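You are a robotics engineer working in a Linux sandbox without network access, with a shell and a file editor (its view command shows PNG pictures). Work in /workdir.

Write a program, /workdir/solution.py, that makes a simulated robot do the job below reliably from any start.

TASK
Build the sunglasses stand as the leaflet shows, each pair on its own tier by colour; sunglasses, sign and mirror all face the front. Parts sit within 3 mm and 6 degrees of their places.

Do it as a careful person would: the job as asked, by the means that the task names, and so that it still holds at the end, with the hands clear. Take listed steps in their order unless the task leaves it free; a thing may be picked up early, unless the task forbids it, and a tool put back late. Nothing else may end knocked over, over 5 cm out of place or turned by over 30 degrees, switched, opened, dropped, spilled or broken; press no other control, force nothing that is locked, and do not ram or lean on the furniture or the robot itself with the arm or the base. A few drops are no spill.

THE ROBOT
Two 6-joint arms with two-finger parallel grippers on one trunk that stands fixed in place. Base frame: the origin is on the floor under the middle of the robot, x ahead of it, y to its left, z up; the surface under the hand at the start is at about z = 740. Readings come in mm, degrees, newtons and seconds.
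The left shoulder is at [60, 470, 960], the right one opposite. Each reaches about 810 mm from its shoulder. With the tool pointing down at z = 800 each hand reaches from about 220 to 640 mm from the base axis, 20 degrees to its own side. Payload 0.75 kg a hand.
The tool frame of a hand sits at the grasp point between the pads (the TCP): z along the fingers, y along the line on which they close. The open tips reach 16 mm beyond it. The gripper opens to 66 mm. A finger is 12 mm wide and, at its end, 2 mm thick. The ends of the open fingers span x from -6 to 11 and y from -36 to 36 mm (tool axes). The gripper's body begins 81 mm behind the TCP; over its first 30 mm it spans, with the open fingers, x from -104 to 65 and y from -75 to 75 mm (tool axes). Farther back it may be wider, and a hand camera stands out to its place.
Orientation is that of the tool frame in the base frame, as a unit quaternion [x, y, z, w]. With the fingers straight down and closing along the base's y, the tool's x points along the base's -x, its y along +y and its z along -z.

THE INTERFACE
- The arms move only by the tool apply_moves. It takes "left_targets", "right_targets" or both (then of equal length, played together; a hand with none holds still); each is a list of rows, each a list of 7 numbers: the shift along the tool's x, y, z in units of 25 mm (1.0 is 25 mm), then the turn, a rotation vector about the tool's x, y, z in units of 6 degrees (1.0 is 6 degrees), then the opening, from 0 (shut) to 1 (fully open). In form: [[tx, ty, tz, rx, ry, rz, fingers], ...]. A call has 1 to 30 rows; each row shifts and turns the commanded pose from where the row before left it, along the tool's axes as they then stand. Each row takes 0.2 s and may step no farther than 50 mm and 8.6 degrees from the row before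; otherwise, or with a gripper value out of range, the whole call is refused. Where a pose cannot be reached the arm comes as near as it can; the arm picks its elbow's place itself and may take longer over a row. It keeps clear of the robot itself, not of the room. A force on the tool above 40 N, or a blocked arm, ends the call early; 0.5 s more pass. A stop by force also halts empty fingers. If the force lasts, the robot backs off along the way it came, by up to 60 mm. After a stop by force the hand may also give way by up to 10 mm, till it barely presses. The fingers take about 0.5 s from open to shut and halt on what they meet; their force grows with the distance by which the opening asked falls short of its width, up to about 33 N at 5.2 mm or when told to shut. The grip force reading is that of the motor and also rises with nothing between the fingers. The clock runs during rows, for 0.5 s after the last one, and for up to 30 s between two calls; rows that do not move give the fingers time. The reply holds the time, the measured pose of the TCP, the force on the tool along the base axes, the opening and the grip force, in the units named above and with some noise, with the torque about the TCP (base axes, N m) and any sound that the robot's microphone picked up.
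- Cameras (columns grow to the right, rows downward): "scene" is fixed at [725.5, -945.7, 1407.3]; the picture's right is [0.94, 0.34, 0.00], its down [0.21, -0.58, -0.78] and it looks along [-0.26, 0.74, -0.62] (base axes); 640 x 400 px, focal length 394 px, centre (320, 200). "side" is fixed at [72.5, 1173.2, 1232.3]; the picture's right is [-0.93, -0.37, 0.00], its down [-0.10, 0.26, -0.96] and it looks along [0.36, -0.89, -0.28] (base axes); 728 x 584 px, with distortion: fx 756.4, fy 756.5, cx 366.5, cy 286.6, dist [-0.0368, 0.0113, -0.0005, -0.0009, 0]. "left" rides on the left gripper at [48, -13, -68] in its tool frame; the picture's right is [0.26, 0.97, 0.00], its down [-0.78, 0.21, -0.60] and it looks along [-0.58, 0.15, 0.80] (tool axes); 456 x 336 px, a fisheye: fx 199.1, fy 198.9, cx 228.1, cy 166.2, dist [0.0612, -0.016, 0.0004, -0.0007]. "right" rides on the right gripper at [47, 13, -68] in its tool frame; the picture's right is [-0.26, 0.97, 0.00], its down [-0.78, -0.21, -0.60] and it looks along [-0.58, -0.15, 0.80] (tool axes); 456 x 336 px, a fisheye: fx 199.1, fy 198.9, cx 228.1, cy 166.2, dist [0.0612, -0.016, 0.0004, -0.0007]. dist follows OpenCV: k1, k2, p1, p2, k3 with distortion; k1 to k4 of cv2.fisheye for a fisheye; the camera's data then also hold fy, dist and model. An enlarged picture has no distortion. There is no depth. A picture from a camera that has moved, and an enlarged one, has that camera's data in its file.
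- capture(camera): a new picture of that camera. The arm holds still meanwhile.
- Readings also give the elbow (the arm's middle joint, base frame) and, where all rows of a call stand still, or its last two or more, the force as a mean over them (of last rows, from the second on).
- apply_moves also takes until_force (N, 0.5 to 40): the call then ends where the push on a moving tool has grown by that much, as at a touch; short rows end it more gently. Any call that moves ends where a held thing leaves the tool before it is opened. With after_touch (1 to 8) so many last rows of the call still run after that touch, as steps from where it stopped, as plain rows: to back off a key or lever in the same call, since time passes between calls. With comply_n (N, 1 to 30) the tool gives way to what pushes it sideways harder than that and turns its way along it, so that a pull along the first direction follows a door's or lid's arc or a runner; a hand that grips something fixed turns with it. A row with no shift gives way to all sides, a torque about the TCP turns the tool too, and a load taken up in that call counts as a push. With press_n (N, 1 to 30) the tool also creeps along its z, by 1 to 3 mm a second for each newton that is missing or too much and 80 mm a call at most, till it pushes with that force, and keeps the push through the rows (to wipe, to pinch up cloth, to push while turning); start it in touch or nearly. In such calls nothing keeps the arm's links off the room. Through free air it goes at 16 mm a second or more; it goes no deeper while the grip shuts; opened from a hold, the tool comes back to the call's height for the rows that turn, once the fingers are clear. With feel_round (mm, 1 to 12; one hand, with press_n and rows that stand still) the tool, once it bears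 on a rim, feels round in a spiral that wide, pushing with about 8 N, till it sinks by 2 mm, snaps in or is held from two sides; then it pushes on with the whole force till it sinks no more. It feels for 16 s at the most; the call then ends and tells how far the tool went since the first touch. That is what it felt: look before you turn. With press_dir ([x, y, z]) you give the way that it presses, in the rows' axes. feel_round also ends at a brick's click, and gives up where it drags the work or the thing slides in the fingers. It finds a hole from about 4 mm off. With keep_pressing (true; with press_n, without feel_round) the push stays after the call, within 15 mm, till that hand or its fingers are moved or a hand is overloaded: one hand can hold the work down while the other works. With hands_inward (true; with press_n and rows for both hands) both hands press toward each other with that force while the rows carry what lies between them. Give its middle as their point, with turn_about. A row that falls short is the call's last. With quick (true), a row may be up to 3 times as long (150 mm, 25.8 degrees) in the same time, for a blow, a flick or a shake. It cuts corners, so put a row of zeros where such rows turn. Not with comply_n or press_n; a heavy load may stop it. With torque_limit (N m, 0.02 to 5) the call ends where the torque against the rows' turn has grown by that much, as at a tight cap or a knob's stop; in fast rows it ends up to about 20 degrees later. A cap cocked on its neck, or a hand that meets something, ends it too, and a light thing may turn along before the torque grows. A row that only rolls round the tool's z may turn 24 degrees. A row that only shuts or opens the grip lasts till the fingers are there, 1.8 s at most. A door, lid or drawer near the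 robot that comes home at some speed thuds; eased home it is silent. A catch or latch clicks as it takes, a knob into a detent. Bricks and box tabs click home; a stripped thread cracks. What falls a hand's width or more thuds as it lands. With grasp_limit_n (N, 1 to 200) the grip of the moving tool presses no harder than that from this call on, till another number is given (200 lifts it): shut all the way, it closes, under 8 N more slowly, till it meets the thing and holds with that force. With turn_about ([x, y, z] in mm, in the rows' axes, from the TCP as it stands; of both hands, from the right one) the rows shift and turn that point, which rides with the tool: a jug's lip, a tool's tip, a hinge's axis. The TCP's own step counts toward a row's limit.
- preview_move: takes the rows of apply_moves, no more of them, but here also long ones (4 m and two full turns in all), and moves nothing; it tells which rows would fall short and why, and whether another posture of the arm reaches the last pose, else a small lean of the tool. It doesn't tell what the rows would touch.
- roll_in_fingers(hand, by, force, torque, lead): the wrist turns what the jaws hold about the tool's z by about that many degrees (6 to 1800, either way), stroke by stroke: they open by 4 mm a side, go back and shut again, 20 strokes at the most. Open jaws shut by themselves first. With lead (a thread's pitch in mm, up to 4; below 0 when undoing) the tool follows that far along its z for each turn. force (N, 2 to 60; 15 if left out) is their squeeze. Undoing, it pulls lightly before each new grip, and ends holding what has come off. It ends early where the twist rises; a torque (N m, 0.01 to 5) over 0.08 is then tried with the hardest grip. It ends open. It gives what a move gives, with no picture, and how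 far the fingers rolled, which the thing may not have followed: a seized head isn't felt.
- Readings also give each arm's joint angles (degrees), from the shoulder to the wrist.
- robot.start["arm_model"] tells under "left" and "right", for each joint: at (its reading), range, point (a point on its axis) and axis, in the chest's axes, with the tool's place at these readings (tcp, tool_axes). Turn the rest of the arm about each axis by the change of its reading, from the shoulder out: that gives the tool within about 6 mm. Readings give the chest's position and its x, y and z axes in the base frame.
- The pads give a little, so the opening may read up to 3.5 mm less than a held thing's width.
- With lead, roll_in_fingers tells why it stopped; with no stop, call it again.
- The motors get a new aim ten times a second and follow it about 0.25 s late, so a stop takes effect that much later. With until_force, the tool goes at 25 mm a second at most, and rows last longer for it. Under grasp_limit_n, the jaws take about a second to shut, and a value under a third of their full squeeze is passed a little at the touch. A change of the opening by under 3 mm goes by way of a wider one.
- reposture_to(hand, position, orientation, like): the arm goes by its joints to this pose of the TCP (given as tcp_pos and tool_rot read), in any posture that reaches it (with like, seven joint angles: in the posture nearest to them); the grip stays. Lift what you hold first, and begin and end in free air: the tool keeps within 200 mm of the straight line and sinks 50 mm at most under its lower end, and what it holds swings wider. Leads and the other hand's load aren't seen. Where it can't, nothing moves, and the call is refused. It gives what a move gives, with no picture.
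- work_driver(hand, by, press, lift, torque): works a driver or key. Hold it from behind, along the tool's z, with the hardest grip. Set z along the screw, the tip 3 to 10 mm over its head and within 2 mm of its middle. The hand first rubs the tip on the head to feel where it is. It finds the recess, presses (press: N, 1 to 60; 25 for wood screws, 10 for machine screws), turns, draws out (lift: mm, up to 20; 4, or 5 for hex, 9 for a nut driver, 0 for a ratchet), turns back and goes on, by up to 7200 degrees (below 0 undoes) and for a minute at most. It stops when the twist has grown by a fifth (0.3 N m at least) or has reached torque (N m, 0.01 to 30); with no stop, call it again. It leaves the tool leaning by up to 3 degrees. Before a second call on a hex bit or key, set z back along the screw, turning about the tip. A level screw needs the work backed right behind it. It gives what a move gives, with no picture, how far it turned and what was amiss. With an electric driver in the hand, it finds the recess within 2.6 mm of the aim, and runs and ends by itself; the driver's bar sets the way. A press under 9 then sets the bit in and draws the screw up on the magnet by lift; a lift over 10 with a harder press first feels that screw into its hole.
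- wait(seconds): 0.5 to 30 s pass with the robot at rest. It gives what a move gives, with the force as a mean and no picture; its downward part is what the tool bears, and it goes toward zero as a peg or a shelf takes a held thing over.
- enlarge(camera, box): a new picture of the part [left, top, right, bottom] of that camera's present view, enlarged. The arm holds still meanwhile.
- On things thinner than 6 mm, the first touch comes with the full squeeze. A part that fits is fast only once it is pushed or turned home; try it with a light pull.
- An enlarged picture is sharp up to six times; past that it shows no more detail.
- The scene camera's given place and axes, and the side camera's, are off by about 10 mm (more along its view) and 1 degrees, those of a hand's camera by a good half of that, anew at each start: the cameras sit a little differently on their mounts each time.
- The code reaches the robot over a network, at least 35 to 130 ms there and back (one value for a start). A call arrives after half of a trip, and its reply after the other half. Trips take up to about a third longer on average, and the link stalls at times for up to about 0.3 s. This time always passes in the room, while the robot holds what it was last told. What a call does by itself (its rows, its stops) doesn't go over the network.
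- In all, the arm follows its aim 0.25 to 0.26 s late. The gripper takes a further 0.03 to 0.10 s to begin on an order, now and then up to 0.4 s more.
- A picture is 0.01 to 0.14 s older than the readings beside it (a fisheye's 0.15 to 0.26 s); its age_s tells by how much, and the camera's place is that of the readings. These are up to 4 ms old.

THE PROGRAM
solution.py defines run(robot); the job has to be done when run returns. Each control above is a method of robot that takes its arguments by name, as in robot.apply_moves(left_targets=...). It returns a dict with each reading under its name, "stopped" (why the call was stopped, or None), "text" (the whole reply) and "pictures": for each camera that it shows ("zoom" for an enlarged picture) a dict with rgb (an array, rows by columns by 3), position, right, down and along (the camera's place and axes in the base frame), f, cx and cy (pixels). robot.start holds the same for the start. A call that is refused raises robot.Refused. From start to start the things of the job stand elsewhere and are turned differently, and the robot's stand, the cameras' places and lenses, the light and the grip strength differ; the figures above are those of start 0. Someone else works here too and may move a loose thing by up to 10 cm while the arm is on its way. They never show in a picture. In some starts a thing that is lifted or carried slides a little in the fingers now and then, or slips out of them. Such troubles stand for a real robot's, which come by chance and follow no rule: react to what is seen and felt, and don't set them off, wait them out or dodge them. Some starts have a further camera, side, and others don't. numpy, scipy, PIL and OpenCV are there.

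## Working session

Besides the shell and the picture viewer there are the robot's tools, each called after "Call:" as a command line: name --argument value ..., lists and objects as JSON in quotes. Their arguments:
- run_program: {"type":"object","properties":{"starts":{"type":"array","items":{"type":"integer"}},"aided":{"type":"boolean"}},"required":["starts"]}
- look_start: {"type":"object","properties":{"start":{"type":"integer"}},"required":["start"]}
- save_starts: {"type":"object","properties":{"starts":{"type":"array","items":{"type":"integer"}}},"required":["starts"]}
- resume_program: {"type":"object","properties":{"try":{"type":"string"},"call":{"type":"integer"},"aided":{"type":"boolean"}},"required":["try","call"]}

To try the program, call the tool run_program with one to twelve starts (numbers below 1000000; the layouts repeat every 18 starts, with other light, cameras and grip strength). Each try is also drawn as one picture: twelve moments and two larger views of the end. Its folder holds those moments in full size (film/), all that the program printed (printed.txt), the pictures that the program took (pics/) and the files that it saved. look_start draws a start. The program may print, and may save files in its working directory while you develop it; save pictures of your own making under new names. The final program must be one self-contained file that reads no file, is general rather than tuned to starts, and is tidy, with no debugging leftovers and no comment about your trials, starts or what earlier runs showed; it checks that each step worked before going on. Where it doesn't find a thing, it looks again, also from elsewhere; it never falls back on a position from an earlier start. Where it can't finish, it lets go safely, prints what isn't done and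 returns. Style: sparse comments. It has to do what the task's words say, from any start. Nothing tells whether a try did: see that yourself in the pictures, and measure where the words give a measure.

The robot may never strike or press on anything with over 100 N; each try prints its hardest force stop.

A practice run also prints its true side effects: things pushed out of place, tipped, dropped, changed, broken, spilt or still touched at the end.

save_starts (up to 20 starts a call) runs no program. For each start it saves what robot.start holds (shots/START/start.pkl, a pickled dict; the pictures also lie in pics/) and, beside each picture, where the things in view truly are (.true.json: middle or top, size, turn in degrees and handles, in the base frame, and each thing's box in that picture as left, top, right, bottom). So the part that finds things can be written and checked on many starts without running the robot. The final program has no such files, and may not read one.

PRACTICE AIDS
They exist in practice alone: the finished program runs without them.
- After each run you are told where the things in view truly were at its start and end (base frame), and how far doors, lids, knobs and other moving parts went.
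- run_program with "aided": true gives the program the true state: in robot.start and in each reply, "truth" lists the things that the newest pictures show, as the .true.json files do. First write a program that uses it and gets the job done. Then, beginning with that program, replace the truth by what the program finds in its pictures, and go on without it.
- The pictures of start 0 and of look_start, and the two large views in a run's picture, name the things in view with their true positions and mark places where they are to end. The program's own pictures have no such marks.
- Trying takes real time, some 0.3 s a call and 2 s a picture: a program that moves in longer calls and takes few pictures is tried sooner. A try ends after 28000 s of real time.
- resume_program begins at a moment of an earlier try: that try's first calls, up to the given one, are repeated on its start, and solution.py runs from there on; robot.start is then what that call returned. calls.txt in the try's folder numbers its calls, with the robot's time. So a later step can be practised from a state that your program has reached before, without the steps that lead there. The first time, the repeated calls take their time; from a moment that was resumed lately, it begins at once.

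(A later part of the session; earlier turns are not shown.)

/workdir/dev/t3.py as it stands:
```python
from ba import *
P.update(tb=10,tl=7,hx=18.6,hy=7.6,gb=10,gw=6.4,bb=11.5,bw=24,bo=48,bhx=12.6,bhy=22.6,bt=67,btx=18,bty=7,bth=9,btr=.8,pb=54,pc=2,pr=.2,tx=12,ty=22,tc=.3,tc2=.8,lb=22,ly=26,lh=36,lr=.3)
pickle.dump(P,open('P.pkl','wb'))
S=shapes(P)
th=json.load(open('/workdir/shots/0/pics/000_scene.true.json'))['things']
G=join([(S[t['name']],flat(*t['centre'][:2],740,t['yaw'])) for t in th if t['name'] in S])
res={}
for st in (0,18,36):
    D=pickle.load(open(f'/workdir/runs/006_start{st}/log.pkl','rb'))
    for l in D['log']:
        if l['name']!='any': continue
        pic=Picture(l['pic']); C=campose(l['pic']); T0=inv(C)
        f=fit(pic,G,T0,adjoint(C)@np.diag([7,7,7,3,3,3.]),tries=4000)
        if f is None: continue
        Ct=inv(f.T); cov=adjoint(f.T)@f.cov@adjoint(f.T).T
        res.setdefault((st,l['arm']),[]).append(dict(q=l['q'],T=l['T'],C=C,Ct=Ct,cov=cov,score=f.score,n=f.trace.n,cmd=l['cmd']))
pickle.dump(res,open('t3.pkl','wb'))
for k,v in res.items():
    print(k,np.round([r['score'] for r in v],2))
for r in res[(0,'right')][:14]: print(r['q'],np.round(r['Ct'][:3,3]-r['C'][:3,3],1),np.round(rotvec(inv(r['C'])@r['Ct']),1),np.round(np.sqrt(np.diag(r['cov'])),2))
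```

```bash
cd /workdir; cat src/i_hands.py src/dbg.py
```

```text
from h_cell import *  #D

# ---------------------------------------------------------------- picking and placing

GRIPS = {kind: Grips(kind) for kind in PINCHES}
HOVER = 55
IN_GRIP = np.array([0.7, 0.15, 0.7, 0.3, 1.5, 0.3])


def slip(before, after):
    """How far a held part has gone between the fingertips, and how far it has turned."""
    return norm(twist(pose(-PINCH) @ after @ inv(before) @ pose(PINCH)).reshape(2, 3), axis=1)


class Hands(Cell):
    """Picks parts up, slides them, sets them down and passes them from hand to hand."""

    def costs(self, kind, T, obstacles, rise=HOVER, only=True, away=raised):
        """What each grip of each arm costs on a part that lies at T."""
        grips, margin = GRIPS[kind], -3 * (self.setbacks > 3)
        costs = np.full((2, len(grips.costs)), np.inf)
        for arm, row, some in zip(self.arms, costs, np.broadcast_to(only, costs.shape)):
            row[some] = access(arm, T @ grips.poses[some], grips.openings[some], obstacles, rise, margin, away)
        return costs + grips.costs

    def watch(self, arm, part, *others, around=None):
        points = np.r_[app(part.where(), part.shape.corners), frame(arm, app(part.where(), part.shape.centre), 35)]
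        if around is not None:
            points = np.r_[points, app(around, lattice((-45, 45), (-45, 45), (-25, 10)))]
        return self.look(arm, points, part, *others)

    def find_in_hand(self, arm):
        """Looks for the held part where it may have slid down or turned between the fingers; tells whether it shows."""
        part, down, options = arm.held, -arm.tool()[2, :3] * [1, 0, 1], []
        pic, held = arm.zoom(frame(arm, app(arm.tool(), PINCH), 70)), part.T
        for far, turn in lattice((0, 12, 24, 36), (0, -20, 20, -40, 40)):
            self.put(part, pose(PINCH + far * down, spin(1, turn)) @ pose(-PINCH) @ held, 2 * SLID, arm)
            fit = self.fit(arm, pic, part)
            if fit.good and fit.score > 0.45 and fit.weakest > 0.22 and fit.strain < 3:
                options.append(((fit.score - 0.3) * np.sqrt(fit.extent), part.T, fit))
        _, T, fit = max(options, key=lambda option: option[0], default=(0, held, None))
        self.put(part, T, 2 * SLID, arm)
        if fit:
            self.absorb(arm, part, fit)
        dbg.log("INHAND", part.kind, slip(held, part.T), sorted(round(o[0], 1) for o in options)[::-1][:6], arm.width)  #D
        dbg.looked(self, arm, pic, {part: self.fit(arm, pic, part)})  #D
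        return bool(fit)

    def check_held(self, arm, *others, around=None):
        part, before = arm.held, arm.held.T
        self.blur([part], IN_GRIP)
        seen = self.watch(arm, part, *others, around=around)
        part.unseen = part not in seen and not (arm.width > 1 and self.find_in_hand(arm))
        if part.unseen:
            raise Trouble("the %s does not show in the hand" % part.kind)
        if slip(before, part.T).max() > 12:
            raise Trouble("the %s has slid in the fingers" % part.kind)
        return seen

    def close_on(self, part, arm, g, skew=0):
        """Takes the open hand the last way to a grip and shuts it; a skewed hand turns the part square to the pads."""
        grips = GRIPS[part.kind]
        grip, width, opening = grips.squared[g], grips.widths[g], arm.opening
        point = app(grip, PINCH)
        for _ in range(4):
            self.reach(arm, part.T @ about(point, skew) @ grip, 0.3)
            miss = app(inv(part.T) @ arm.tool(), PINCH) - point
            dbg.log("  at grip", miss)  #D
            if norm(miss[:2]) < 2 and abs(miss[2]) < 1.2:
                break
        arm.jaws(0)
        dbg.log("  width", arm.width, width)  #D
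        if not -4.5 < arm.width - width < 2 + 0.4 * abs(skew) or arm.width < 1:
            arm.jaws(opening)
            raise Trouble("the fingers missed the %s" % part.kind)
        shift = app(inv(arm.tool()) @ part.T, point) - PINCH
        left = np.sign(skew) * np.clip(3 * (arm.width - width + 0.8), 0, abs(skew))
        doubt = np.array([2, 0.3, 2, 0.6, 2, 0.6]) + abs(skew) * np.array([0.05, 0.02, 0.03, 0.1, 0.05, 0.1])
        self.put(part, pose(shift * [1, 0, 1]) @ inv(about(point, left) @ grip), doubt, arm)
        arm.held, arm.grip, arm.wide, part.unseen = part, g, opening, False

    def approach(self, part, arm, T):
        """Takes the hand to a pose over a part and makes sure that the part is there."""
        self.travel(arm, arm.joints(T))
        self.blur([part], on_table(1, 1))
        if part not in self.watch(arm, part):
            if not part.built:
                self.forget(part)
            raise Trouble("the %s is not where it was" % part.kind)

    def grasp(self, part, arm, g, skew=0, away=raised):
        """Takes the open hand to a part by sight and grips it."""
        grips = GRIPS[part.kind]
        dbg.log("GRASP", part.kind, arm.name, g, part.T[:3, 3], "tilt", np.degrees(np.arcsin((part.T @ grips.poses[g])[2, 0])).round(), "skew", grips.skews[g], "at", app(grips.poses[g], PINCH))  #D
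        grip = about(app(grips.poses[g], PINCH), skew) @ grips.poses[g]
        arm.opening = grips.openings[g] + 0.5 * abs(skew)
        self.approach(part, arm, away(part.T @ grip, HOVER))
        cost = access(arm, (part.T @ grip)[None], np.array([arm.opening]), self.obstacles(part), HOVER, -4, away)
        if np.isinf(cost[0]):
            raise Trouble("the %s has moved" % part.kind)
        self.reach(arm, away(part.T @ grip, 25))
        self.reach(arm, away(part.T @ grip, 5 + 0.4 * abs(grips.skews[g])))
        if part not in self.watch(arm, part) and part not in self.parts:
            raise Trouble("the %s has gone" % part.kind)
        self.close_on(part, arm, g, skew + grips.skews[g])

    def draw_out(self, arm):
        """Takes the part just gripped sideways from under whatever it would catch on when lifted."""
        part, tool = arm.held, arm.tool()
        points, obstacles = app(part.where(), part.shape.edges[::3, :3]), self.obstacles(self.the("holder"))

        def gap(*shifts):
            return obstacles.distance(points + np.array(shifts)[:, None], table=False).min()

        def cost(shift):
            rising = gap(*(shift + np.outer(range(10, 91, 8), Z)))
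            return norm(shift) + 12 * max(min(beside - 1, 5) - min(rising, gap(shift / 2 + 3 * Z)), 0)
        beside = gap(3 * Z)
        shifts = np.array([far * spin(2, way)[:, 0] for far, way in lattice((0, 15, 30, 45), range(0, 360, 30))])[11:]
        q, ease = reachable(arm, pose(shifts + 3 * Z) @ tool)
        free = (ease > -2) & (obstacles.clearance(arm, q, spheres(arm.width, arm), False) > 4)
        caught = part.kind not in SLOTS and cost(shifts[0]) > 15
        if caught and free.any() and norm(shift := min(shifts[free], key=cost)):
            dbg.log("DRAW", part.kind, shift, cost(shifts[0]), cost(shift))  #D
            self.lift(arm, 3, 0.3)
            self.reach(arm, pose(shift + 3 * Z) @ tool, 0.3)

    def pick(self, part, arm, g):
        self.grasp(part, arm, g)
        self.drawn.add(part.kind)
        if part.kind in SLOTS:
            self.jostle(2)
        self.draw_out(arm)
        self.lift(arm, HOVER - 10)
        self.check_held(arm)
        dbg.log("  held", twist(pose(-PINCH) @ part.T @ GRIPS[part.kind].squared[g] @ pose(PINCH)))  #D

    def carry(self, arm, goal, pace=0.2, push=None):
        """Takes the held part to a pose; tells by how much the readings miss it."""
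        self.reach(arm, goal @ inv(arm.held.T), pace, push)
        miss = twist(inv(goal) @ arm.held.where())
        dbg.log("  carry", " " if push is None else "T", miss, arm.force)  #D
        return miss

    def release(self, arm):
        part, T = arm.held, arm.held.where()
        arm.jaws(arm.wide)
        arm.held = None
        self.put(part, T, np.array([2, 2, 2, 1, 1, 1.5]))
        return part

    def drag(self, part, arm, g, goal, skew=0):
        """Slides a part over the table in the grip, without lifting it."""
        self.grasp(part, arm, g, skew)
        ahead = np.zeros(3)
        try:
            for _ in range(4):
                self.carry(arm, pose(ahead) @ goal, 0.15, 0)
                miss = (goal - part.where())[:3, 3] * [1, 1, 0]
                ahead += 0.8 * miss
                if norm(miss) < 4 or norm(ahead) > 40:
                    break
        finally:
            arm.relax()
            self.release(arm)
            height = TABLE + HOLDER_TOP * (part.kind in SLOTS)
            self.put(part, flat(*part.T[:2, 3], height, heading(part.T[:3, 0])), on_table(4, 4))
            if part.kind in SLOTS:
                self.place_holder(part)
                self.jostle(1)
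        self.lift(arm, HOVER)
        self.watch(arm, part)

    def pull(self, part, arm, hook, shift):
        """Dips the shut fingertips into a part's mortise and draws it over the table."""
        dbg.log("PULL", part.kind, arm.name, part.T[:3, 3], shift, (part.T @ hook)[:3, 2].round(2).tolist())  #D
        arm.opening = 0
        self.approach(part, arm, raised(part.T @ hook, HOVER))
        self.reach(arm, raised(part.T @ hook, 12))
        self.watch(arm, part)
        start = part.T
        for height in (3, 1):
            self.reach(arm, raised(start @ hook, height), 0.3)
        for way in (0, shift):
            self.reach(arm, pose(way - 7 * Z) @ start @ hook, 0.15, 0)
            dbg.log("  pull", twist(inv(start) @ arm.tool() @ inv(hook)), arm.force)  #D
        went = (arm.tool() - start @ hook)[:3, 3] * [1, 1, 0]
        self.put(part, pose(went) @ start, on_table(6, 8))
        self.lift(arm, HOVER)
        self.approach(part, arm, arm.tool())
        dbg.log("  pulled", (part.T - start)[:3, 3], twist(inv(start) @ part.T)[5])  #D
        if norm((part.T - start)[:3, 3]) < 20:
            raise Trouble("the %s has not come nearer" % part.kind)

    def hold_again(self, arm, part, T):
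        if part not in self.parts:
            self.parts.append(part)
            self.lost.pop()
        self.put(part, T, IN_GRIP, arm)
        arm.held = part

    def set_down(self, arm, goal):
        self.travel(arm, arm.joints(raised(goal, 35) @ inv(arm.held.T)))
        self.check_held(arm)
        self.carry(arm, raised(goal, 6))
        self.carry(arm, goal, push=0)
        hold, width = arm.held.T, arm.width
        part = self.release(arm)
        self.put(part, flat(*part.T[:2, 3], TABLE, heading(part.T[:3, 0])), on_table(3, 2))
        self.lift(arm, HOVER)
        if part not in self.watch(arm, part) and (part in self.parts or self.missing(part.kind)):
            arm.jaws(0)
            if abs(arm.width - width) < min(2, width - 1):
                self.hold_again(arm, part, hold)
                raise Trouble("the %s has come along on a finger" % part.kind)
            arm.jaws(arm.wide)

    def meeting(self, giver, costs):
        """A pose in the air for the held part and a grip on it for the other hand, given what each grip costs."""
        part, taker, obstacles = giver.held, self.other(giver), self.obstacles()
        grips, own = GRIPS[part.kind], spheres(giver.wide, giver)
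        own = Obstacles([], (app(inv(part.T), own[:, :3]), own[:, 3]), ROOM[:0])
        hands = np.array([spheres(opening, taker) for opening in grips.openings])
        gaps = own.distance(app(behind(grips.poses, np.array([[0], [20], [45]])), hands[..., :3]), hands[..., 3]).min(0)
        costs = np.where((gaps > 7) & (grips.skews == 0), costs + 2 * np.maximum(25 - gaps, 0), np.inf)
        T = pose(RNG.uniform((300, -200, 850), (540, 200, 1150), (5000, 3)), Rotation.random(5000, RNG).as_matrix())

        def effort(arm, tools):
            q, ease = reachable(arm, behind(tools, np.array([[0], [45]])))
            ease = np.where(abs(q[0] - q[1]).max(1) < 30, ease.min(0), -1)
            return q, np.where(ease > 3, 1.5 * np.maximum(20 - ease, 0) + 15 * (1 + tools[:, 2, 2]), np.inf)

        q, cost = effort(giver, T @ inv(part.T))
        rows = np.flatnonzero(np.isfinite(cost))
        rows = rows[obstacles.clearance(giver, q[:, rows], self.hand(giver)).min(0) > 35]
        best = (np.inf,)
        for g in np.argsort(costs)[:60]:
            if costs[g] < best[0]:
                other_q, total = effort(taker, T[rows] @ grips.poses[g])
                total += cost[rows] + costs[g]
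                for i in np.argsort(total)[:6]:
                    arms = Obstacles([], limb(giver, q[0, rows[i]], spheres(giver.wide, giver)[-len(BODY):]))
                    if (total[i] < best[0] and obstacles.clearance(taker, other_q[:, i], hands[g]).min() > 35
                            and arms.clearance(taker, other_q[:, i], hands[g][-len(BODY):]).min() > 25):
                        best = total[i], q[0, rows[i]], g
        if np.isinf(best[0]):
            raise Trouble("no way to pass the %s to the other hand" % part.kind)
        dbg.log("PASS", part.kind, giver.name, round(best[0]), "gap", gaps[best[2]].round(), giver.tool(best[1])[:3, 3], "at", app(grips.poses[best[2]], PINCH))  #D
        return best[1:]

    def hand_over(self, giver, costs):
        part, taker = giver.held, self.other(giver)
        q, g = self.meeting(giver, costs)
        self.travel(giver, q)
        self.check_held(giver)
        hold, grip, taker.opening = part.T, GRIPS[part.kind].poses[g], GRIPS[part.kind].openings[g]
        self.put(part, part.where(), np.array([5, 5, 5, 2, 2, 2]))
        giver.held = None
        try:
            self.travel(taker, taker.joints(behind(part.T @ grip, 45)), False)
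            for distance in (22, 4):
                if part not in self.watch(taker, part):
                    raise Trouble("the %s does not show in the other hand" % part.kind)
                self.reach(taker, behind(part.T @ grip, distance), 0.3)
            self.close_on(part, taker, g)
        except Trouble:
            self.hold_again(giver, part, hold)
            self.reach(taker, behind(taker.tool(), 25))
            raise
        giver.jaws(giver.wide)
        self.reach(giver, behind(giver.tool(), 45), 0.3)
        self.travel(giver, giver.home, False)
        self.check_held(taker)
import pickle, time, os, numpy as np, cv2
ON = os.path.basename(os.path.dirname(os.getcwd())) == 'runs'
N = [0]; SHOT = [0]; MOVES = []; LOOKS = []; T0 = time.time()
def log(*a):
    if ON:
        with open('log.txt', 'a') as f: print('%4d' % (time.time() - T0), *a, file=f)
    else: print(*a)
np.set_printoptions(precision=1, suppress=True, linewidth=170)
def overlay(W, arm, pic, parts, name):
    import d_vision as D
    im = pic.rgb.copy()
    for p, col in parts:
        tr = D.Trace(pic, p.shape, W.predict(arm, p)[0], W.screens(arm, p), 3, 400)
        for u, v in tr.uv: cv2.circle(im, (int(round(u * 8)), int(round(v * 8))), 4, col, -1, cv2.LINE_AA, 3)
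    os.makedirs('o', exist_ok=True); cv2.imwrite('o/%s.jpg' % name, im[..., ::-1], [cv2.IMWRITE_JPEG_QUALITY, 90])
def short(k): return k.replace(' sunglasses', '').replace('temple bar', 'tbar').replace('grooved bar', 'gbar')
def looked(W, arm, pic, fits):
    JOB[0] = W
    if not ON: return
    N[0] += 1
    log('L%d' % N[0], arm.name[0], ' '.join('%s%s[%.2f %.2f %.2f n%d s%.1f]' % ('' if f.good else '!', short(p.kind), f.score, f.weakest, f.fill, f.n, f.strain) for p, f in fits.items()))
    overlay(W, arm, pic, [(p, (0, 255, 0) if f.good else (255, 0, 0)) for p, f in fits.items()], '%03d' % N[0])
    LOOKS.append(dict(n=N[0], shot=SHOT[0] - 1, arm=arm.name, f=pic.f, c=pic.c, white=pic.white, C=arm.camera(), eye=arm.eye(), width=arm.width, q=arm.q, parts=[(p.kind, p.where(), bool(p.hand), p.built, (fits[p].score, fits[p].n) if p in fits else (0, 0)) for p in W.parts]))
def found(W, arm, pic, parts):
    if not ON: return
    log('  found', ' '.join('%s%s %.2f' % (short(p.kind), p.T[:2, 3].round(), p.score) for p in parts))
    log('  tried', ' '.join('%s%s[%.2f %.2f %.2f]' % (short(k), T[:2, 3].round(), f.score, f.weakest, f.fill) for f, k, T in W.tried if f.score > .25))
    if parts: overlay(W, arm, pic, [(p, (0, 255, 255) if p in parts else (0, 255, 0)) for p in W.parts if p.hand in (None, arm)], '%03d' % N[0])
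def moved(arm, start, sent, path):
    MOVES.append(dict(arm=arm.name, start=start, sent=sent, path=np.array(path), cmd=arm.command, q=arm.q, force=arm.force, tau=arm.weight(arm.q), look=N[0]))
def save(W, name='state'):
    if not ON: return
    pickle.dump(dict(parts=[(p.kind, p.T, p.built) for p in W.parts], cal=[a.cal for a in W.arms], moves=MOVES, looks=LOOKS), open(name + '.pkl', 'wb'))

CALLS = [0]; LIMIT = [4500]; JOB = [None]
class Counted:
    def __init__(s, r): s.r = r; s.start = r.start; s.Refused = r.Refused
    def __getattr__(s, n):
        f = getattr(s.r, n)
        def g(**k):
            if time.time() - T0 > LIMIT[0]: save(JOB[0]); raise SystemExit('time limit')
            CALLS[0] += 1; out = f(**k)
            if out.get('stopped') or k.get('press_n'): log('  REPLY', out['stopped'], '|', ' '.join(l for l in out['text'].split('\n') if not l.startswith(('left_', 'right_', 'chest', 'time')))[:330])
            return out
        return g
def checkpoint(job, label=''):
    if not ON: return
    robot = job.arms[0].robot; shapes = [p.shape for p in job.parts]
    mis = job.mishaps; job.mishaps = None
    for a in job.arms: a.robot = None
    for p in job.parts: p.shape = None
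    os.makedirs('ck', exist_ok=True); pickle.dump(job, open('ck/%d.pkl' % CALLS[0], 'wb'))
    job.mishaps = mis
    for a in job.arms: a.robot = robot
    for p, s in zip(job.parts, shapes): p.shape = s
    log('CHECKPOINT', CALLS[0], label)
def restore(robot, run, call):
    import c_parts
    job = pickle.load(open('/workdir/runs/%s/ck/%d.pkl' % (run, call), 'rb')); CALLS[0] = call
    for a in job.arms: a.robot = Counted(robot) if robot else None
    job.mishaps = (c_parts.Trouble, ValueError) + ((robot.Refused,) if robot else ())
    for p in job.parts: p.shape = c_parts.SHAPES[p.kind]
    return job
def trace():
    import traceback; return traceback.format_exc()
```

```bash
cd /workdir; cat src/i_join.py; cat /tmp/t3.py; ls runs | tail -60 | tr '\n' ' '; df -h . | tail -1
```

```text
from i_hands import *  #D

# ---------------------------------------------------------------- joining

PLAY = {"beam": (0.3, 0.3, 0.1, 0.15, 0.15, 1.3), "sign": (0.3, 0.3, 0.2, 1.5, 0.3, 0.3),
        "mirror": (0.3, 0.3, 0.2, 1.5, 0.3, 0.6), "sunglasses": (1, 1, 0.3, 0.4, 0.4, 0.8)}

TENON_LIGHT = {"temple bar": 0.4, "grooved bar": 1.05}  # the least brightness of a tenon's top against the bar's own


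def play_of(part):
    return np.array(PLAY.get(part.kind.split()[-1], (0.25, 0.25, 0.1, 0.2, 0.2, 0.9)))


def misfit(part):
    return twist(inv(part.parent.T @ part.place) @ part.where())


def seated(part, depth, slack=1.6):
    """Sunglasses lie loose in their groove; the other parts are guided once they are well in."""
    miss = abs(misfit(part))
    if "sunglasses" in part.kind:
        return norm(miss[:2]) < slack and miss[2] < 2.8 and miss[3:].max() < 4
    return norm(miss[:2]) < 3.5 and miss[2] < min(0.4 * depth, 5) and miss[3:].max() < 6


def lead(taps):
    """The aim that offsets the part's drift in earlier taps, each given by its aim and by where the part came down."""
    return np.clip(sum((aim - down for aim, down in taps), np.zeros(2)) / (len(taps) + 0.7), -2, 2)


def next_aim(taps):
    """Where the hole most likely is after these failed taps."""
    spots = lattice(*[np.linspace(-4, 4, 25)] * 2)

    def near(points, sigma):
        return np.exp(-0.5 * (norm(spots - points, axis=-1) / sigma) ** 2)
    chance = np.prod([near(0, 1.2)] + [1 - 0.8 * near(down, 1.1) for _, down in taps], 0)
    return spots[(near(spots[:, None], 1.1) @ chance).argmax()] + lead(taps)


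class Joiner(Hands):
    """Fits parts into the stand."""

    def __init__(self, robot):
        super().__init__(robot)
        self.stand, self.astray = [], False

    def loosen(self):
        """After a touch each part of the stand may lie anywhere within its play."""
        offsets = [np.clip(misfit(part), -2 * play_of(part), 2 * play_of(part)) for part in self.stand[1:]]
        self.blur(self.stand[:1], on_table(0.7, 0.3))
        for part, offset in zip(self.stand[1:], offsets):
            kept = 1 if "sunglasses" in part.kind else 0.6
            self.tie(part, part.parent, part.place @ nudge(kept * offset), play_of(part))

    def squared(self, T, limit):
        """The pose T turned about its upright, by no more than the limit, to run with the plinth."""
        turn = (heading((inv(T) @ self.stand[0].T)[:3, 0]) + 90) % 180 - 90
        return T @ flat(0, 0, 0, np.clip(turn, -limit, limit))

    def peek(self, arm, goal, height, parent):
        """The posture beside the goal from which the camera sees most of what is to take the held part."""
        points = app(parent.T, parent.shape.edges[:, :3])
        points = points[np.argsort(norm(points - goal[:3, 3] - 15 * Z, axis=1))[:200:2]]
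        shifts = np.r_[[0 * X], 45 * spin(2, np.arange(0, 360, 45))[:, :, 0]] + height * Z
        T = goal @ pose(shifts) @ inv(arm.held.T)
        q, ease = reachable(arm, T)
        solids = np.r_[moved(arm.held.shape.screen, arm.held.T), fingers(arm.width, -60).screen]
        shows = [1 - hidden(app(inv(t @ arm.eye()), points), moved(solids, inv(arm.eye()))).mean() for t in T]
        free = (ease > 0) & (self.obstacles().clearance(arm, q, self.hand(arm)) > 12)
        return q[np.argmax(np.where(free, shows, 0) + 0.05 * (np.arange(len(q)) == 0))]

    def lower(self, arm, goal, heights):
        """Comes down over a pose without ever rising, as a joint that turns back first loses its way."""
        height = (arm.held.where() - goal)[2, 3]
        for i, step in enumerate([*heights, heights[-1], heights[-1]]):
            miss = self.carry(arm, raised(goal, min(step, height - 0.7)))
            height = (arm.held.where() - goal)[2, 3]
            if i >= len(heights) - 1 and (norm(miss[:2]) < 0.9 or height < heights[-1] - 1.2):
                break

    def enter_slot(self, arm, goal, depth):
        """Dips one corner of a tab into its slot, slides it against two walls and rights it there."""
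        half = TABS[arm.held.kind]

        def leaning(signs, x, y, z, pitch, roll):
            corner = np.r_[signs * half, -depth]
            R = spin(1, signs[0] * np.degrees(pitch / half[0] / 2)) @ spin(0, -signs[1] * roll)
            return goal @ pose(np.r_[signs * (half + [x, y]), z], R) @ pose(-corner)

        def ease(signs):
            q, ease = reachable(arm, np.array([leaning(signs, *stage) for stage in stages]) @ inv(arm.held.T))
            return min(ease.min(), self.obstacles().clearance(arm, q[:1], spheres(arm.width, arm))[0])

        stages = ((-4, -half[1], 0, 8, 20), (-4, -half[1], -2.5, 8, 20), (-4, 1.5, -4, 8, 16), (-4, 1, -4.5, 8, 3),
                  (2.5, 0.5, -5, 8, 0), (1.5, 0, -8, 4, 0))
        signs = max(lattice((1, -1), (1, -1)), key=ease)
        self.lower(arm, leaning(signs, *stages[0]), (8, 3))
        for stage in stages[1:]:
            self.carry(arm, leaning(signs, *stage), 0.1, 0)

    def lay_on(self, arm, aim):
        """Nothing guides sunglasses, so they are brought by sight to just over their place; tells whether they are."""
        part, aim = arm.held, np.r_[aim, 0, 0, 0, 0]
        for _ in range(3):
            for _ in range(5):
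                miss = self.carry(arm, raised(part.parent.T @ part.place @ nudge(aim), 1.4))
                if norm(miss[:2]) < 0.65 and abs(miss[2]) < 1:
                    break
            self.check_held(arm, part.parent, around=part.parent.T @ part.place)
            miss = misfit(part) - aim
            dbg.log("  lay", miss, aim[:2])  #D
            if norm(miss[:2]) < 0.9 and miss[2] < 3:
                break
        return norm(miss[:2]) < 2 and miss[2] < 3.5

    def tenon_shows(self, arm, bar):
        """Whether a tenon fills the bar's hole. The readings cannot tell, as the beam tips under a bar."""
        pic = arm.zoom(app(bar.where(), lattice((-45, 45), (-25, 25), (0, 15))))
        self.age(arm)
        self.blur([bar], IN_GRIP)
        self.track(arm, pic, bar)
        T = self.predict(arm, bar)[0]

        def light(x, z):
            points = app(T, lattice((x - 1, x, x + 1), (-1, 0, 1), (z,)))
            return np.median(sample(pic.colour, pic.project(points)[None])[..., 0]) + 1e-3
        ratio = max(min(light(5.5 * end, z) / light(11.5 * end, 10) for end in (1, -1)) for z in (9.3, 8))
        dbg.log("  tenon %.2f" % ratio)  #D
        return ratio > TENON_LIGHT[bar.kind]

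    def press_home(self, arm, depth):
        """Follows up a part that has touched down; tells whether it went home."""
        part = arm.held
        parent, place = part.parent, part.place
        if misfit(part)[2] > max(depth - 2.5, 3):
            return False
        goal = self.squared(self.squared(parent.T, 1.5 * ("bar" in part.kind)) @ place, 1)
        for push in (1, 3, 5):
            if self.carry(arm, goal, 0.12, push)[2] < 2:
                break
        dbg.log("  home %.1f" % misfit(part)[2])  #D
        return self.tenon_shows(arm, part) if "bar" in part.kind else misfit(part)[2] < 4

    def go_in(self, arm, depth, aim):
        """One try at putting the held part in; tells whether it went home, and where it came down."""
        part = arm.held
        goal = self.squared(part.parent.T @ part.place, 0.4)
        if "sunglasses" in part.kind:
            self.lower(arm, goal @ pose((*aim, 0)), (10, 6.5))
            return self.lay_on(arm, aim), aim
        if part.kind in TABS:
            self.enter_slot(arm, goal @ pose((*2.2 * aim, 0)), depth)
            return self.press_home(arm, depth), aim
        if "bar" in part.kind:  # a beam that tips takes its tenon outward
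            goal = goal @ pose(0.4 * unit(part.place[:3, 3] * Y) @ part.place[:3, :3])
        self.lower(arm, goal @ pose((*aim, 0)), (depth + 5.5, depth + 3))
        down = (inv(goal) @ part.where())[:2, 3]
        self.carry(arm, raised(goal @ pose((*aim, 0)), max(depth - 5, 0)), 0.1, 0)
        return self.press_home(arm, depth), down

    def let_go(self, arm, depth):
        """Opens the hand and looks whether the part sits in its place; if not, grips it again."""
        part, g, score, tool = arm.held, arm.grip, arm.held.score, arm.tool()
        self.release(arm)
        part.built = True
        self.stand.append(part)
        for rise in (28, 55):
            self.reach(arm, raised(tool, rise), partly=True)
            self.loosen()
            self.blur([part], np.array([1, 1, 1, 1, 1, 1]))
            seen = part in self.watch(arm, part, part.parent, around=part.parent.T @ part.place)
            dbg.log("  RESULT", part.kind, seen, "%.2f %.2f" % (part.score, score), misfit(part))  #D
            clear = seen and (depth > 30 or part.score > 0.72 * min(score, 0.6))
            if clear and seated(part, depth) and ("bar" not in part.kind or self.tenon_shows(arm, part)):
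                self.reach(arm, raised(tool, HOVER + 5), partly=True)
                return True
        self.stand.pop().built = False
        if not seen or abs(misfit(part)[3:]).max() > 8:
            self.put(part, raised(part.parent.T @ part.place, depth / 2), np.array([2, 2, 3, 2, 2, 2]))
        self.reach(arm, raised(part.T @ GRIPS[part.kind].poses[g], 8))
        self.close_on(part, arm, g)
        return False

    def check_over(self, arm):
        """Looks at the held part and at its place on the stand."""
        part = arm.held
        self.loosen()
        return any(seen.built for seen in self.check_held(arm, part.parent, around=part.parent.T @ part.place))

    def insert(self, arm, parent, place, depth):
        """Fits the held part at its place in the parent's frame."""
        part, taps, loose = arm.held, [], "sunglasses" in arm.held.kind
        part.parent, part.place = parent, place
        for attempt in range(12):
            if attempt % 4 == 0:
                self.travel(arm, self.peek(arm, parent.T @ place, depth + 28, parent))
                if not self.check_over(arm):
                    self.astray = True
                    raise Trouble("the stand is not where it was")
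                self.carry(arm, raised(parent.T @ place, depth + 20), 0.5)
            self.carry(arm, raised(parent.T @ place, depth + 10))
            self.check_held(arm, parent, around=parent.T @ place)
            dbg.checkpoint(self, "enter")  #D
            aim = lead(taps) if loose else next_aim(taps)
            home, down = self.go_in(arm, depth, aim)
            dbg.log("  try", attempt, home, aim, down)  #D
            if home and self.let_go(arm, depth):
                return
            taps.append((aim, misfit(part)[:2] if loose and home else down))
            self.lift(arm, depth + 18 - misfit(part)[2], 0.3)
            self.loosen()
        raise Trouble("the %s does not go in" % part.kind)

    def inspect(self, part):
        """Looks at a part of the stand from several sides; tells whether it showed."""
        seen = 0
        self.blur([part], on_table(2, 1))
        for slope, skip, arm in itertools.product((60, 35), (0, 3), self.arms):
            if seen < 2 and self.view(app(part.T, 25 * Z), 210, slope, skip, [arm]):
                seen += part in self.watch(arm, part, part.parent)
        dbg.log("INSPECT", part.kind, seen, misfit(part))  #D
        return seen > 0

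    def reseat(self, part, aim):
        """Grips sunglasses that have crept and lays them anew; tells whether a hand could get at them."""
        grips = GRIPS[part.kind]
        costs = self.costs(part.kind, part.T, self.obstacles(part), only=grips.widths > 5, away=behind)
        if np.isinf(costs.min()):
            return False
        a, g = np.argwhere(costs == costs.min())[0]
        dbg.log("RESEAT", part.kind, costs.min())  #D
        arm = self.arms[a]
        self.grasp(part, arm, g, away=behind)
        try:
            self.check_held(arm, part.parent)
            self.lay_on(arm, aim)
        finally:
            self.release(arm)
            self.reach(arm, behind(arm.tool(), HOVER), 0.3, partly=True)
        return True

    def find_stand(self):
        """Finds the plinth afresh, should it have been moved, and with it all that stands on it."""
        plinth, parts = self.stand[0], self.parts
        for skip in range(3):
            if not (arm := self.view(plinth.T[:3, 3], 380, 25 * skip, skip)):
                continue
            pic = arm.zoom(frame(arm, plinth.T[:3, 3], 210))
            self.age(arm)
            self.parts = [part for part in parts if not part.built]
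            found = self.search(arm, pic, [("plinth", np.eye(4))], in_workspace)
            self.parts = parts
            if found:
                dbg.log("STAND", twist(inv(plinth.T) @ found[0].T))  #D
                self.tie(plinth, found[0], np.eye(4), np.zeros(6))
                for part in self.stand[1:]:
                    self.tie(part, part.parent, part.place, play_of(part))
                return
        self.blur(self.stand, on_table(10, 4))
        self.scan(plinth.T[:3, 3], 300, 50)
from fake import *
import off, d_vision as D
run='037_start214'; files=zooms(run); ims=[]
job=J.Job(Robot(214)); arm=job.arms[1]
for k,w in zip(range(2,8),(24,66)*3):
    f=files[k]; c=json.load(open(f[:-3]+'json')); c['rgb']=cv2.imread(f)[...,::-1].copy()
    pic=D.Picture(c,arm.white); pic.blind[:]=False
    shape=J.fingers(w); best=[]
    for dz in (-24,-12,0,12,24,36):
        arm.cal[J.MOUNT]=[0,0,dz,0,0,0]; T=J.inv(arm.eye()); root=J.adjoint(J.inv(T))*np.array([5,5,6,.6,.6,.6])
        fit=D.Fit(pic,shape,T,root@root.T+np.diag(J.MODEL_DOUBT**2),shape.core[:0])
        arm.cal[:]=0
        best.append((fit.score,J.twist(J.inv(arm.eye())@J.inv(fit.T)),fit))
    print(k,w,[(round(b[0],2),b[1][:3].round(0).tolist()) for b in best])
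    fit=max(best,key=lambda b:b[0])[2]; im=pic.rgb.copy()
    for u,v in fit.trace.uv: cv2.circle(im,(int(u),int(v)),1,(0,255,0),-1)
    ims.append(cv2.resize(im,(400,400)))
cv2.imwrite('/workdir/v/m.jpg',np.vstack([np.hstack(ims[0::2]),np.hstack(ims[1::2])])[...,::-1])
030_start159 030_start160 031_start162 031_start164 031_start166 031_start167 031_start168 031_start170 031_start172 031_start174 031_start176 031_start179 032_start180 032_start181 032_start183 032_start185 032_start187 032_start189 033_start181 033_start185 033_start187 033_start189 033_start190 033_start191 033_start192 033_start193 034_start194 034_start195 034_start196 034_start197 034_start198 034_start199 034_start200 034_start201 034_start202 034_start203 035_start204 035_start205 035_start206 035_start207 035_start208 035_start209 035_start210 035_start211 035_start212 035_start213 036_start14 036_start6 037_start214 037_start215 037_start216 037_start217 037_start218 037_start219 037_start220 037_start221 037_start222 037_start223 037_start224 037_start225 /dev/vda        252G   14G   68G  17% /
```

```bash
cd /workdir; grep -h MOUNT runs/03[3-7]*/log.txt | cut -c6- | awk '{$1=$1};1' | head -120 | column -c 200; cat src/e_arm.py
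```

```text
from d_vision import *  #D
import dbg  #D

# ---------------------------------------------------------------- arms

JOINTS = [0, 1, 3, 4, 5, 6]
OFFSET, FLEX, BASE, LOCAL, MOUNT = slice(0, 6), slice(6, 12), slice(12, 18), slice(18, 24), slice(24, 30)
CALIBRATION = 30
LOCAL_DOUBT = np.array([1.0, 1.0, 1.0, 0.17, 0.17, 0.17])
FRICTION, DRAG = np.array([0.12, 0.15, 0.3, 0.1, 0.15, 0.12]), np.array([0, 0.085, 0, 0, 0, 0])
GIVE = np.array([0.16, 0.16, 0.145, 0.5, 0.5, 0.5])
OPEN, PINCH = 66.0, np.array([3.3, 0, 12])


def camera_pose(shot):
    axes = np.array([shot["right"], shot["down"], shot["along"]]).T
    return pose(shot["position"], Rotation.from_matrix(axes).as_matrix())


def fingers(width, top=-14.0, grow=0.8):
    """The two tapering fingers in the tool's frame."""
    shape, solids = Shape(), []
    for side in (-1, 1):
        tip = np.array([[-1.65, 0, 16], [8.35, 0, 16], [8.35, 1.67, 16], [-1.65, 1.67, 16]])
        root = np.array([[-12.2, 2.9, -14], [14.3, 2.9, -14], [14.3, 14.9, -14], [-12.2, 14.9, -14]])
        tip, root = ((ring + Y * width / 2) * [1, side, 1] for ring in (tip, tip + (root - tip) * (16 - top) / 30))
        normals = side * unit(np.cross(root - tip, np.roll(tip, -1, 0) - tip))
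        for i in range(4):
            shape.line(tip[i], root[i], normals[i - 1], normals[i], 0, BLACK, gap=0.7)
            shape.line(tip[i], tip[(i + 1) % 4], normals[i], Z, 0, BLACK, gap=0.7)
        solids.append(np.r_[np.c_[normals, (normals * tip).sum(1)], [[0, 0, 1, 16], [0, 0, -1, -top]]])
    shape.edges, shape.spots, shape.centre = np.array(shape.edges), np.zeros((0, 7)), np.zeros(3)
    shape.core, shape.screen = np.array(solids) - [0, 0, 0, 0.2], np.array(solids) + [0, 0, 0, grow]
    return shape


class Arm:
    """One arm: its kinematics, as read and as calibrated, and its moves."""

    def __init__(self, robot, name):
        self.robot, self.name, self.side = robot, name, 1 if name == "left" else -1
        model = robot.start["arm_model"][name]
        points, at = np.array(model["point"]), model["at"]
        upper = (points[3] - points[1]) @ spin(2, heading(points[5] - points[1])) @ spin(1, at[1])
        self.shoulder, self.limits = points[1] + robot.start["chest position"], np.array(model["range"])[JOINTS]
        self.limits[1, 1] += 1.5  # the stretched arm sags past its command
        self.crook = np.degrees(np.arctan2(upper[0], upper[2]))
        self.lengths = norm(upper), norm(points[5] - points[3]), norm(model["tcp"] - points[5])
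        self.cal, self.held, self.opening = np.zeros(CALIBRATION), None, OPEN
        self.read(robot.start)
        self.strain, self.bias = np.zeros(6), np.zeros(6)
        self.command, self.adrift = self.aim(self.q, 0), True
        self.lens = robot.start["pictures"][name]
        self.mount = inv(self.fk(self.q)) @ camera_pose(self.lens)
        self.white = Picture(self.lens).white

    def chain(self, q):
        """The tool's pose, and each joint's place and axis."""
        q = np.moveaxis(np.asarray(q, float), -1, 0)
        waist = spin(2, q[0])
        elbow = self.shoulder + self.lengths[0] * (waist @ spin(1, q[1] + self.crook))[..., 2]
        fore = waist @ spin(1, q[1] + q[2] - 90) @ spin(0, q[3])
        wrist = elbow + self.lengths[1] * fore[..., 0]
        R = fore @ spin(1, q[4] + 90) @ spin(2, q[5])
        shoulder = np.broadcast_to(self.shoulder, elbow.shape)
        axes = waist[..., 2], waist[..., 1], waist[..., 1], fore[..., 0], fore[..., 1], R[..., 2]
        places = shoulder, shoulder, elbow, wrist, wrist, wrist
        return pose(wrist + self.lengths[2] * R[..., 2], R), np.stack(places, -2), np.stack(axes, -2)

    def fk(self, q):
        return self.chain(q)[0]

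    def ik(self, T):
        a, b, c = self.lengths
        wrist = T[..., :3, 3] - c * T[..., :3, 2] - self.shoulder
        far = norm(wrist, axis=-1)
        rise = np.degrees(np.arccos(wrist[..., 2] / far))
        lean, bend = (np.degrees(np.arccos(np.clip(v, -1, 1))) for v in (
            (a * a + far * far - b * b) / (2 * a * far), (far * far - a * a - b * b) / (2 * a * b)))
        q = [heading(wrist), rise - lean - self.crook, bend + self.crook]
        R = np.swapaxes(spin(2, q[0]) @ spin(1, q[1] + q[2] - 90), -1, -2) @ T[..., :3, :3]
        wrist_angles = np.degrees([np.arctan2(R[..., 1, 2], -R[..., 2, 2]), np.arccos(np.clip(R[..., 0, 2], -1, 1)),
                                   np.arctan2(R[..., 0, 1], -R[..., 0, 0])])
        return np.stack([*q, *wrist_angles], -1)

    def weight(self, q):
        """The torque of the arm's own weight on each joint, in N m."""
        T, places, axes = self.chain(q)
        elbow, wrist, tcp = places[..., 2, :], places[..., 3, :], T[..., :3, 3]
        loads = ((7.8, 0.3 * self.shoulder + 0.7 * elbow, 1), (3.1, 0.65 * elbow + 0.35 * wrist, 2),
                 (4.0, 0.2 * elbow + 0.8 * wrist, 3), (7.6, 0.6 * wrist + 0.4 * tcp, 4))
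        return sum((np.cross(centre[..., None, :] - places, -load * Z) * axes).sum(-1) * (np.arange(6) <= joint)
                   for load, centre, joint in loads) / 1000

    def error(self, q):
        return self.cal[OFFSET] + self.cal[FLEX] * self.weight(q)

    def footing(self):
        return pose(self.shoulder) @ nudge(self.cal[BASE]) @ pose(-self.shoulder)

    def tool(self, q=None):
        """Where the tool truly is when the joints read q."""
        q = self.q if q is None else q
        return self.footing() @ self.fk(q + self.error(q)) @ nudge(self.cal[LOCAL])

    def joints(self, T):
        """What the joints read when the tool truly is at T."""
        q = self.ik(inv(self.footing()) @ T @ inv(nudge(self.cal[LOCAL])))
        return q - self.error(q - self.cal[OFFSET])

    def eye(self):
        return self.mount @ nudge(self.cal[MOUNT])

    def camera(self):
        return self.tool() @ self.eye()

    def sensitivity(self):
        """How the camera moves in the base frame with each number of the calibration."""
        T, places, axes = self.chain(self.q + self.error(self.q))
        turns = np.r_[np.radians(np.cross(places, axes)).T, axes.T]
        return np.c_[turns, turns * self.weight(self.q), adjoint(pose(self.shoulder)), adjoint(T),
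                     adjoint(T @ self.mount)]

    def ease(self, q):
        """How far, in degrees, a posture is from the joints' ends, a stretched elbow and a straight wrist."""
        end = np.minimum(q - self.limits[:, 0], self.limits[:, 1] - q).min(-1)
        awkward = np.minimum(q - [-100, -90, self.crook + 18, -125, 14, -180], [100, 90, 168, 125, 180, 180] - q)
        return np.minimum(awkward.min(-1), np.minimum(end - 1, 4 * (end - 3)))

    def read(self, reply):
        R = Rotation.from_quat(reply[self.name + "_tool_rot"]).as_matrix()
        self.q = self.ik(pose(reply[self.name + "_tcp_pos"], R))
        self.width, self.force = reply[self.name + "_grip_width"], np.array(reply[self.name + "_force"])

    def play(self, commands, rest=1, **options):
        """Sends the command through these joint angles, each at its pace; tells why it was stopped, if it was."""
        rows, here, q = [], self.fk(self.command), self.command
        for goal, pace in commands:
            way = self.fk(np.linspace(q, goal, 9))
            steps = inv(way[:-1]) @ way[1:]
            size = 8 * max(norm(steps[:, :3, 3], axis=1).max() / 44, norm(rotvec(steps), axis=1).max() / 7.6)
            for T in self.fk(np.linspace(q, goal, int(size / pace) + 2)[1:]):
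                rows.append([*(twist(inv(here) @ T) / [25, 25, 25, 6, 6, 6]), self.opening / OPEN])
                here = T
            q = goal
        rows += [[0, 0, 0, 0, 0, 0, self.opening / OPEN]] * rest
        for i in range(0, len(rows), 30):
            targets = {self.name + "_targets": np.array(rows[i:i + 30]).tolist()}
            reply = self.robot.apply_moves(**targets, **options)
            self.read(reply)
            if reply["stopped"] or "short by" in reply["text"]:
                dbg.log("STOP", reply["stopped"], [s for s in reply["text"].split("\n") if "short" in s])  #D
                self.command, self.adrift = self.aim(self.q, 0), True
                return reply["stopped"] or "a row fell short"
        self.command = q
        return None

    def anchor(self):
        """Rows only shift the command, so it is set outright whenever it is not known."""
        T, self.adrift = self.fk(self.command), False
        readings = self.command * [-self.side, 1, 1, -self.side, 1, -self.side]
        try:
            self.read(self.robot.reposture_to(hand=self.name, position=T[:3, 3].tolist(),
                                              orientation=Rotation.from_matrix(T[:3, :3]).as_quat().tolist(),
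                                              like=np.insert(readings, 2, 0).tolist()))
        except self.robot.Refused:
            self.adrift = True

    def aim(self, q, strain):
        """The command that brings the readings to q, against each joint's sag and friction."""
        load = self.weight(q)
        return q + self.bias - GIVE * load + (FRICTION + DRAG * abs(load)) * strain

    def move(self, path, pace=1.0, push=None):
        """Moves the readings through these postures; with push, in touch, it ends bearing down with so many newtons."""
        commands, q, strain = [], self.q, self.strain
        start, sent = self.q, self.command  #D
        for goal in path:
            wanted = np.where(abs(goal - q) > 0.06, np.sign(goal - q), strain)
            if (wanted != strain)[1:3].any() and (pace < 1 or not commands):
                commands.append((self.aim(q, np.where(wanted == strain, wanted, 0.7 * wanted)), max(pace, 0.5)))
            commands.append((self.aim(goal, wanted), pace))
            before, q, strain = q, goal, wanted
        if push:
            T, places, axes = self.chain(q)
            torque = (np.cross(T[:3, 3] - places, -push * Z) * axes).sum(1) / 1000
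            commands.append((self.aim(q, strain) + GIVE * torque, pace))
        stopped = self.play(commands)
        went = self.q - before
        self.strain = np.where(abs(went) > 0.25, np.sign(went), strain)
        if push is None and not stopped:
            self.bias += (0.7 if self.adrift else 0.25) * (self.command - self.aim(self.q, self.strain))
        dbg.moved(self, start, sent, path)  #D
        return stopped

    def relax(self):
        self.strain = np.zeros(6)
        self.play([(self.aim(self.q, 0), 0.5)])

    def jaws(self, opening, **options):
        self.opening = opening
        return self.play([], rest=2, **options)

    def zoom(self, points, margin=0.04):
        """An enlarged picture that shows these points of the base frame."""
        cam = app(inv(self.camera()), points)
        xy = np.clip(cam[:, :2] / np.maximum(cam[:, 2:], 1), [-1.3, -1.05], [1.3, 1.0])
        low, high = xy.min(0) - margin, xy.max(0) + margin
        rim = lattice(*np.linspace(low, high, 5).T)
        lens = self.lens
        K = np.array([[lens["f"], 0, lens["cx"]], [0, lens["fy"], lens["cy"]], [0, 0, 1]])
        uv = cv2.fisheye.distortPoints(rim[None], K, np.array(lens["dist"]))[0].reshape(5, 5, 2)
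        box = [uv[0, :, 0].max(), uv[:, 0, 1].max(), uv[-1, :, 0].min(), uv[:, -1, 1].min()]
        return self.enlarge(box)

    def enlarge(self, box):
        size = np.array(self.lens["rgb"].shape[1::-1])
        low = np.clip(box[:2], 0, size - 60)
        box = np.r_[low, np.clip(box[2:], low + 60, size)]
        shot = self.robot.enlarge(camera=self.name, box=[int(v) for v in box])["pictures"]["zoom"]
        dbg.SHOT[0] += 1  #D
        pic = Picture(shot, self.white)
        pic.mask_dark(moved(fingers(self.width, -60, 3).screen, inv(self.eye())))
        return picbash: column: command not found
```

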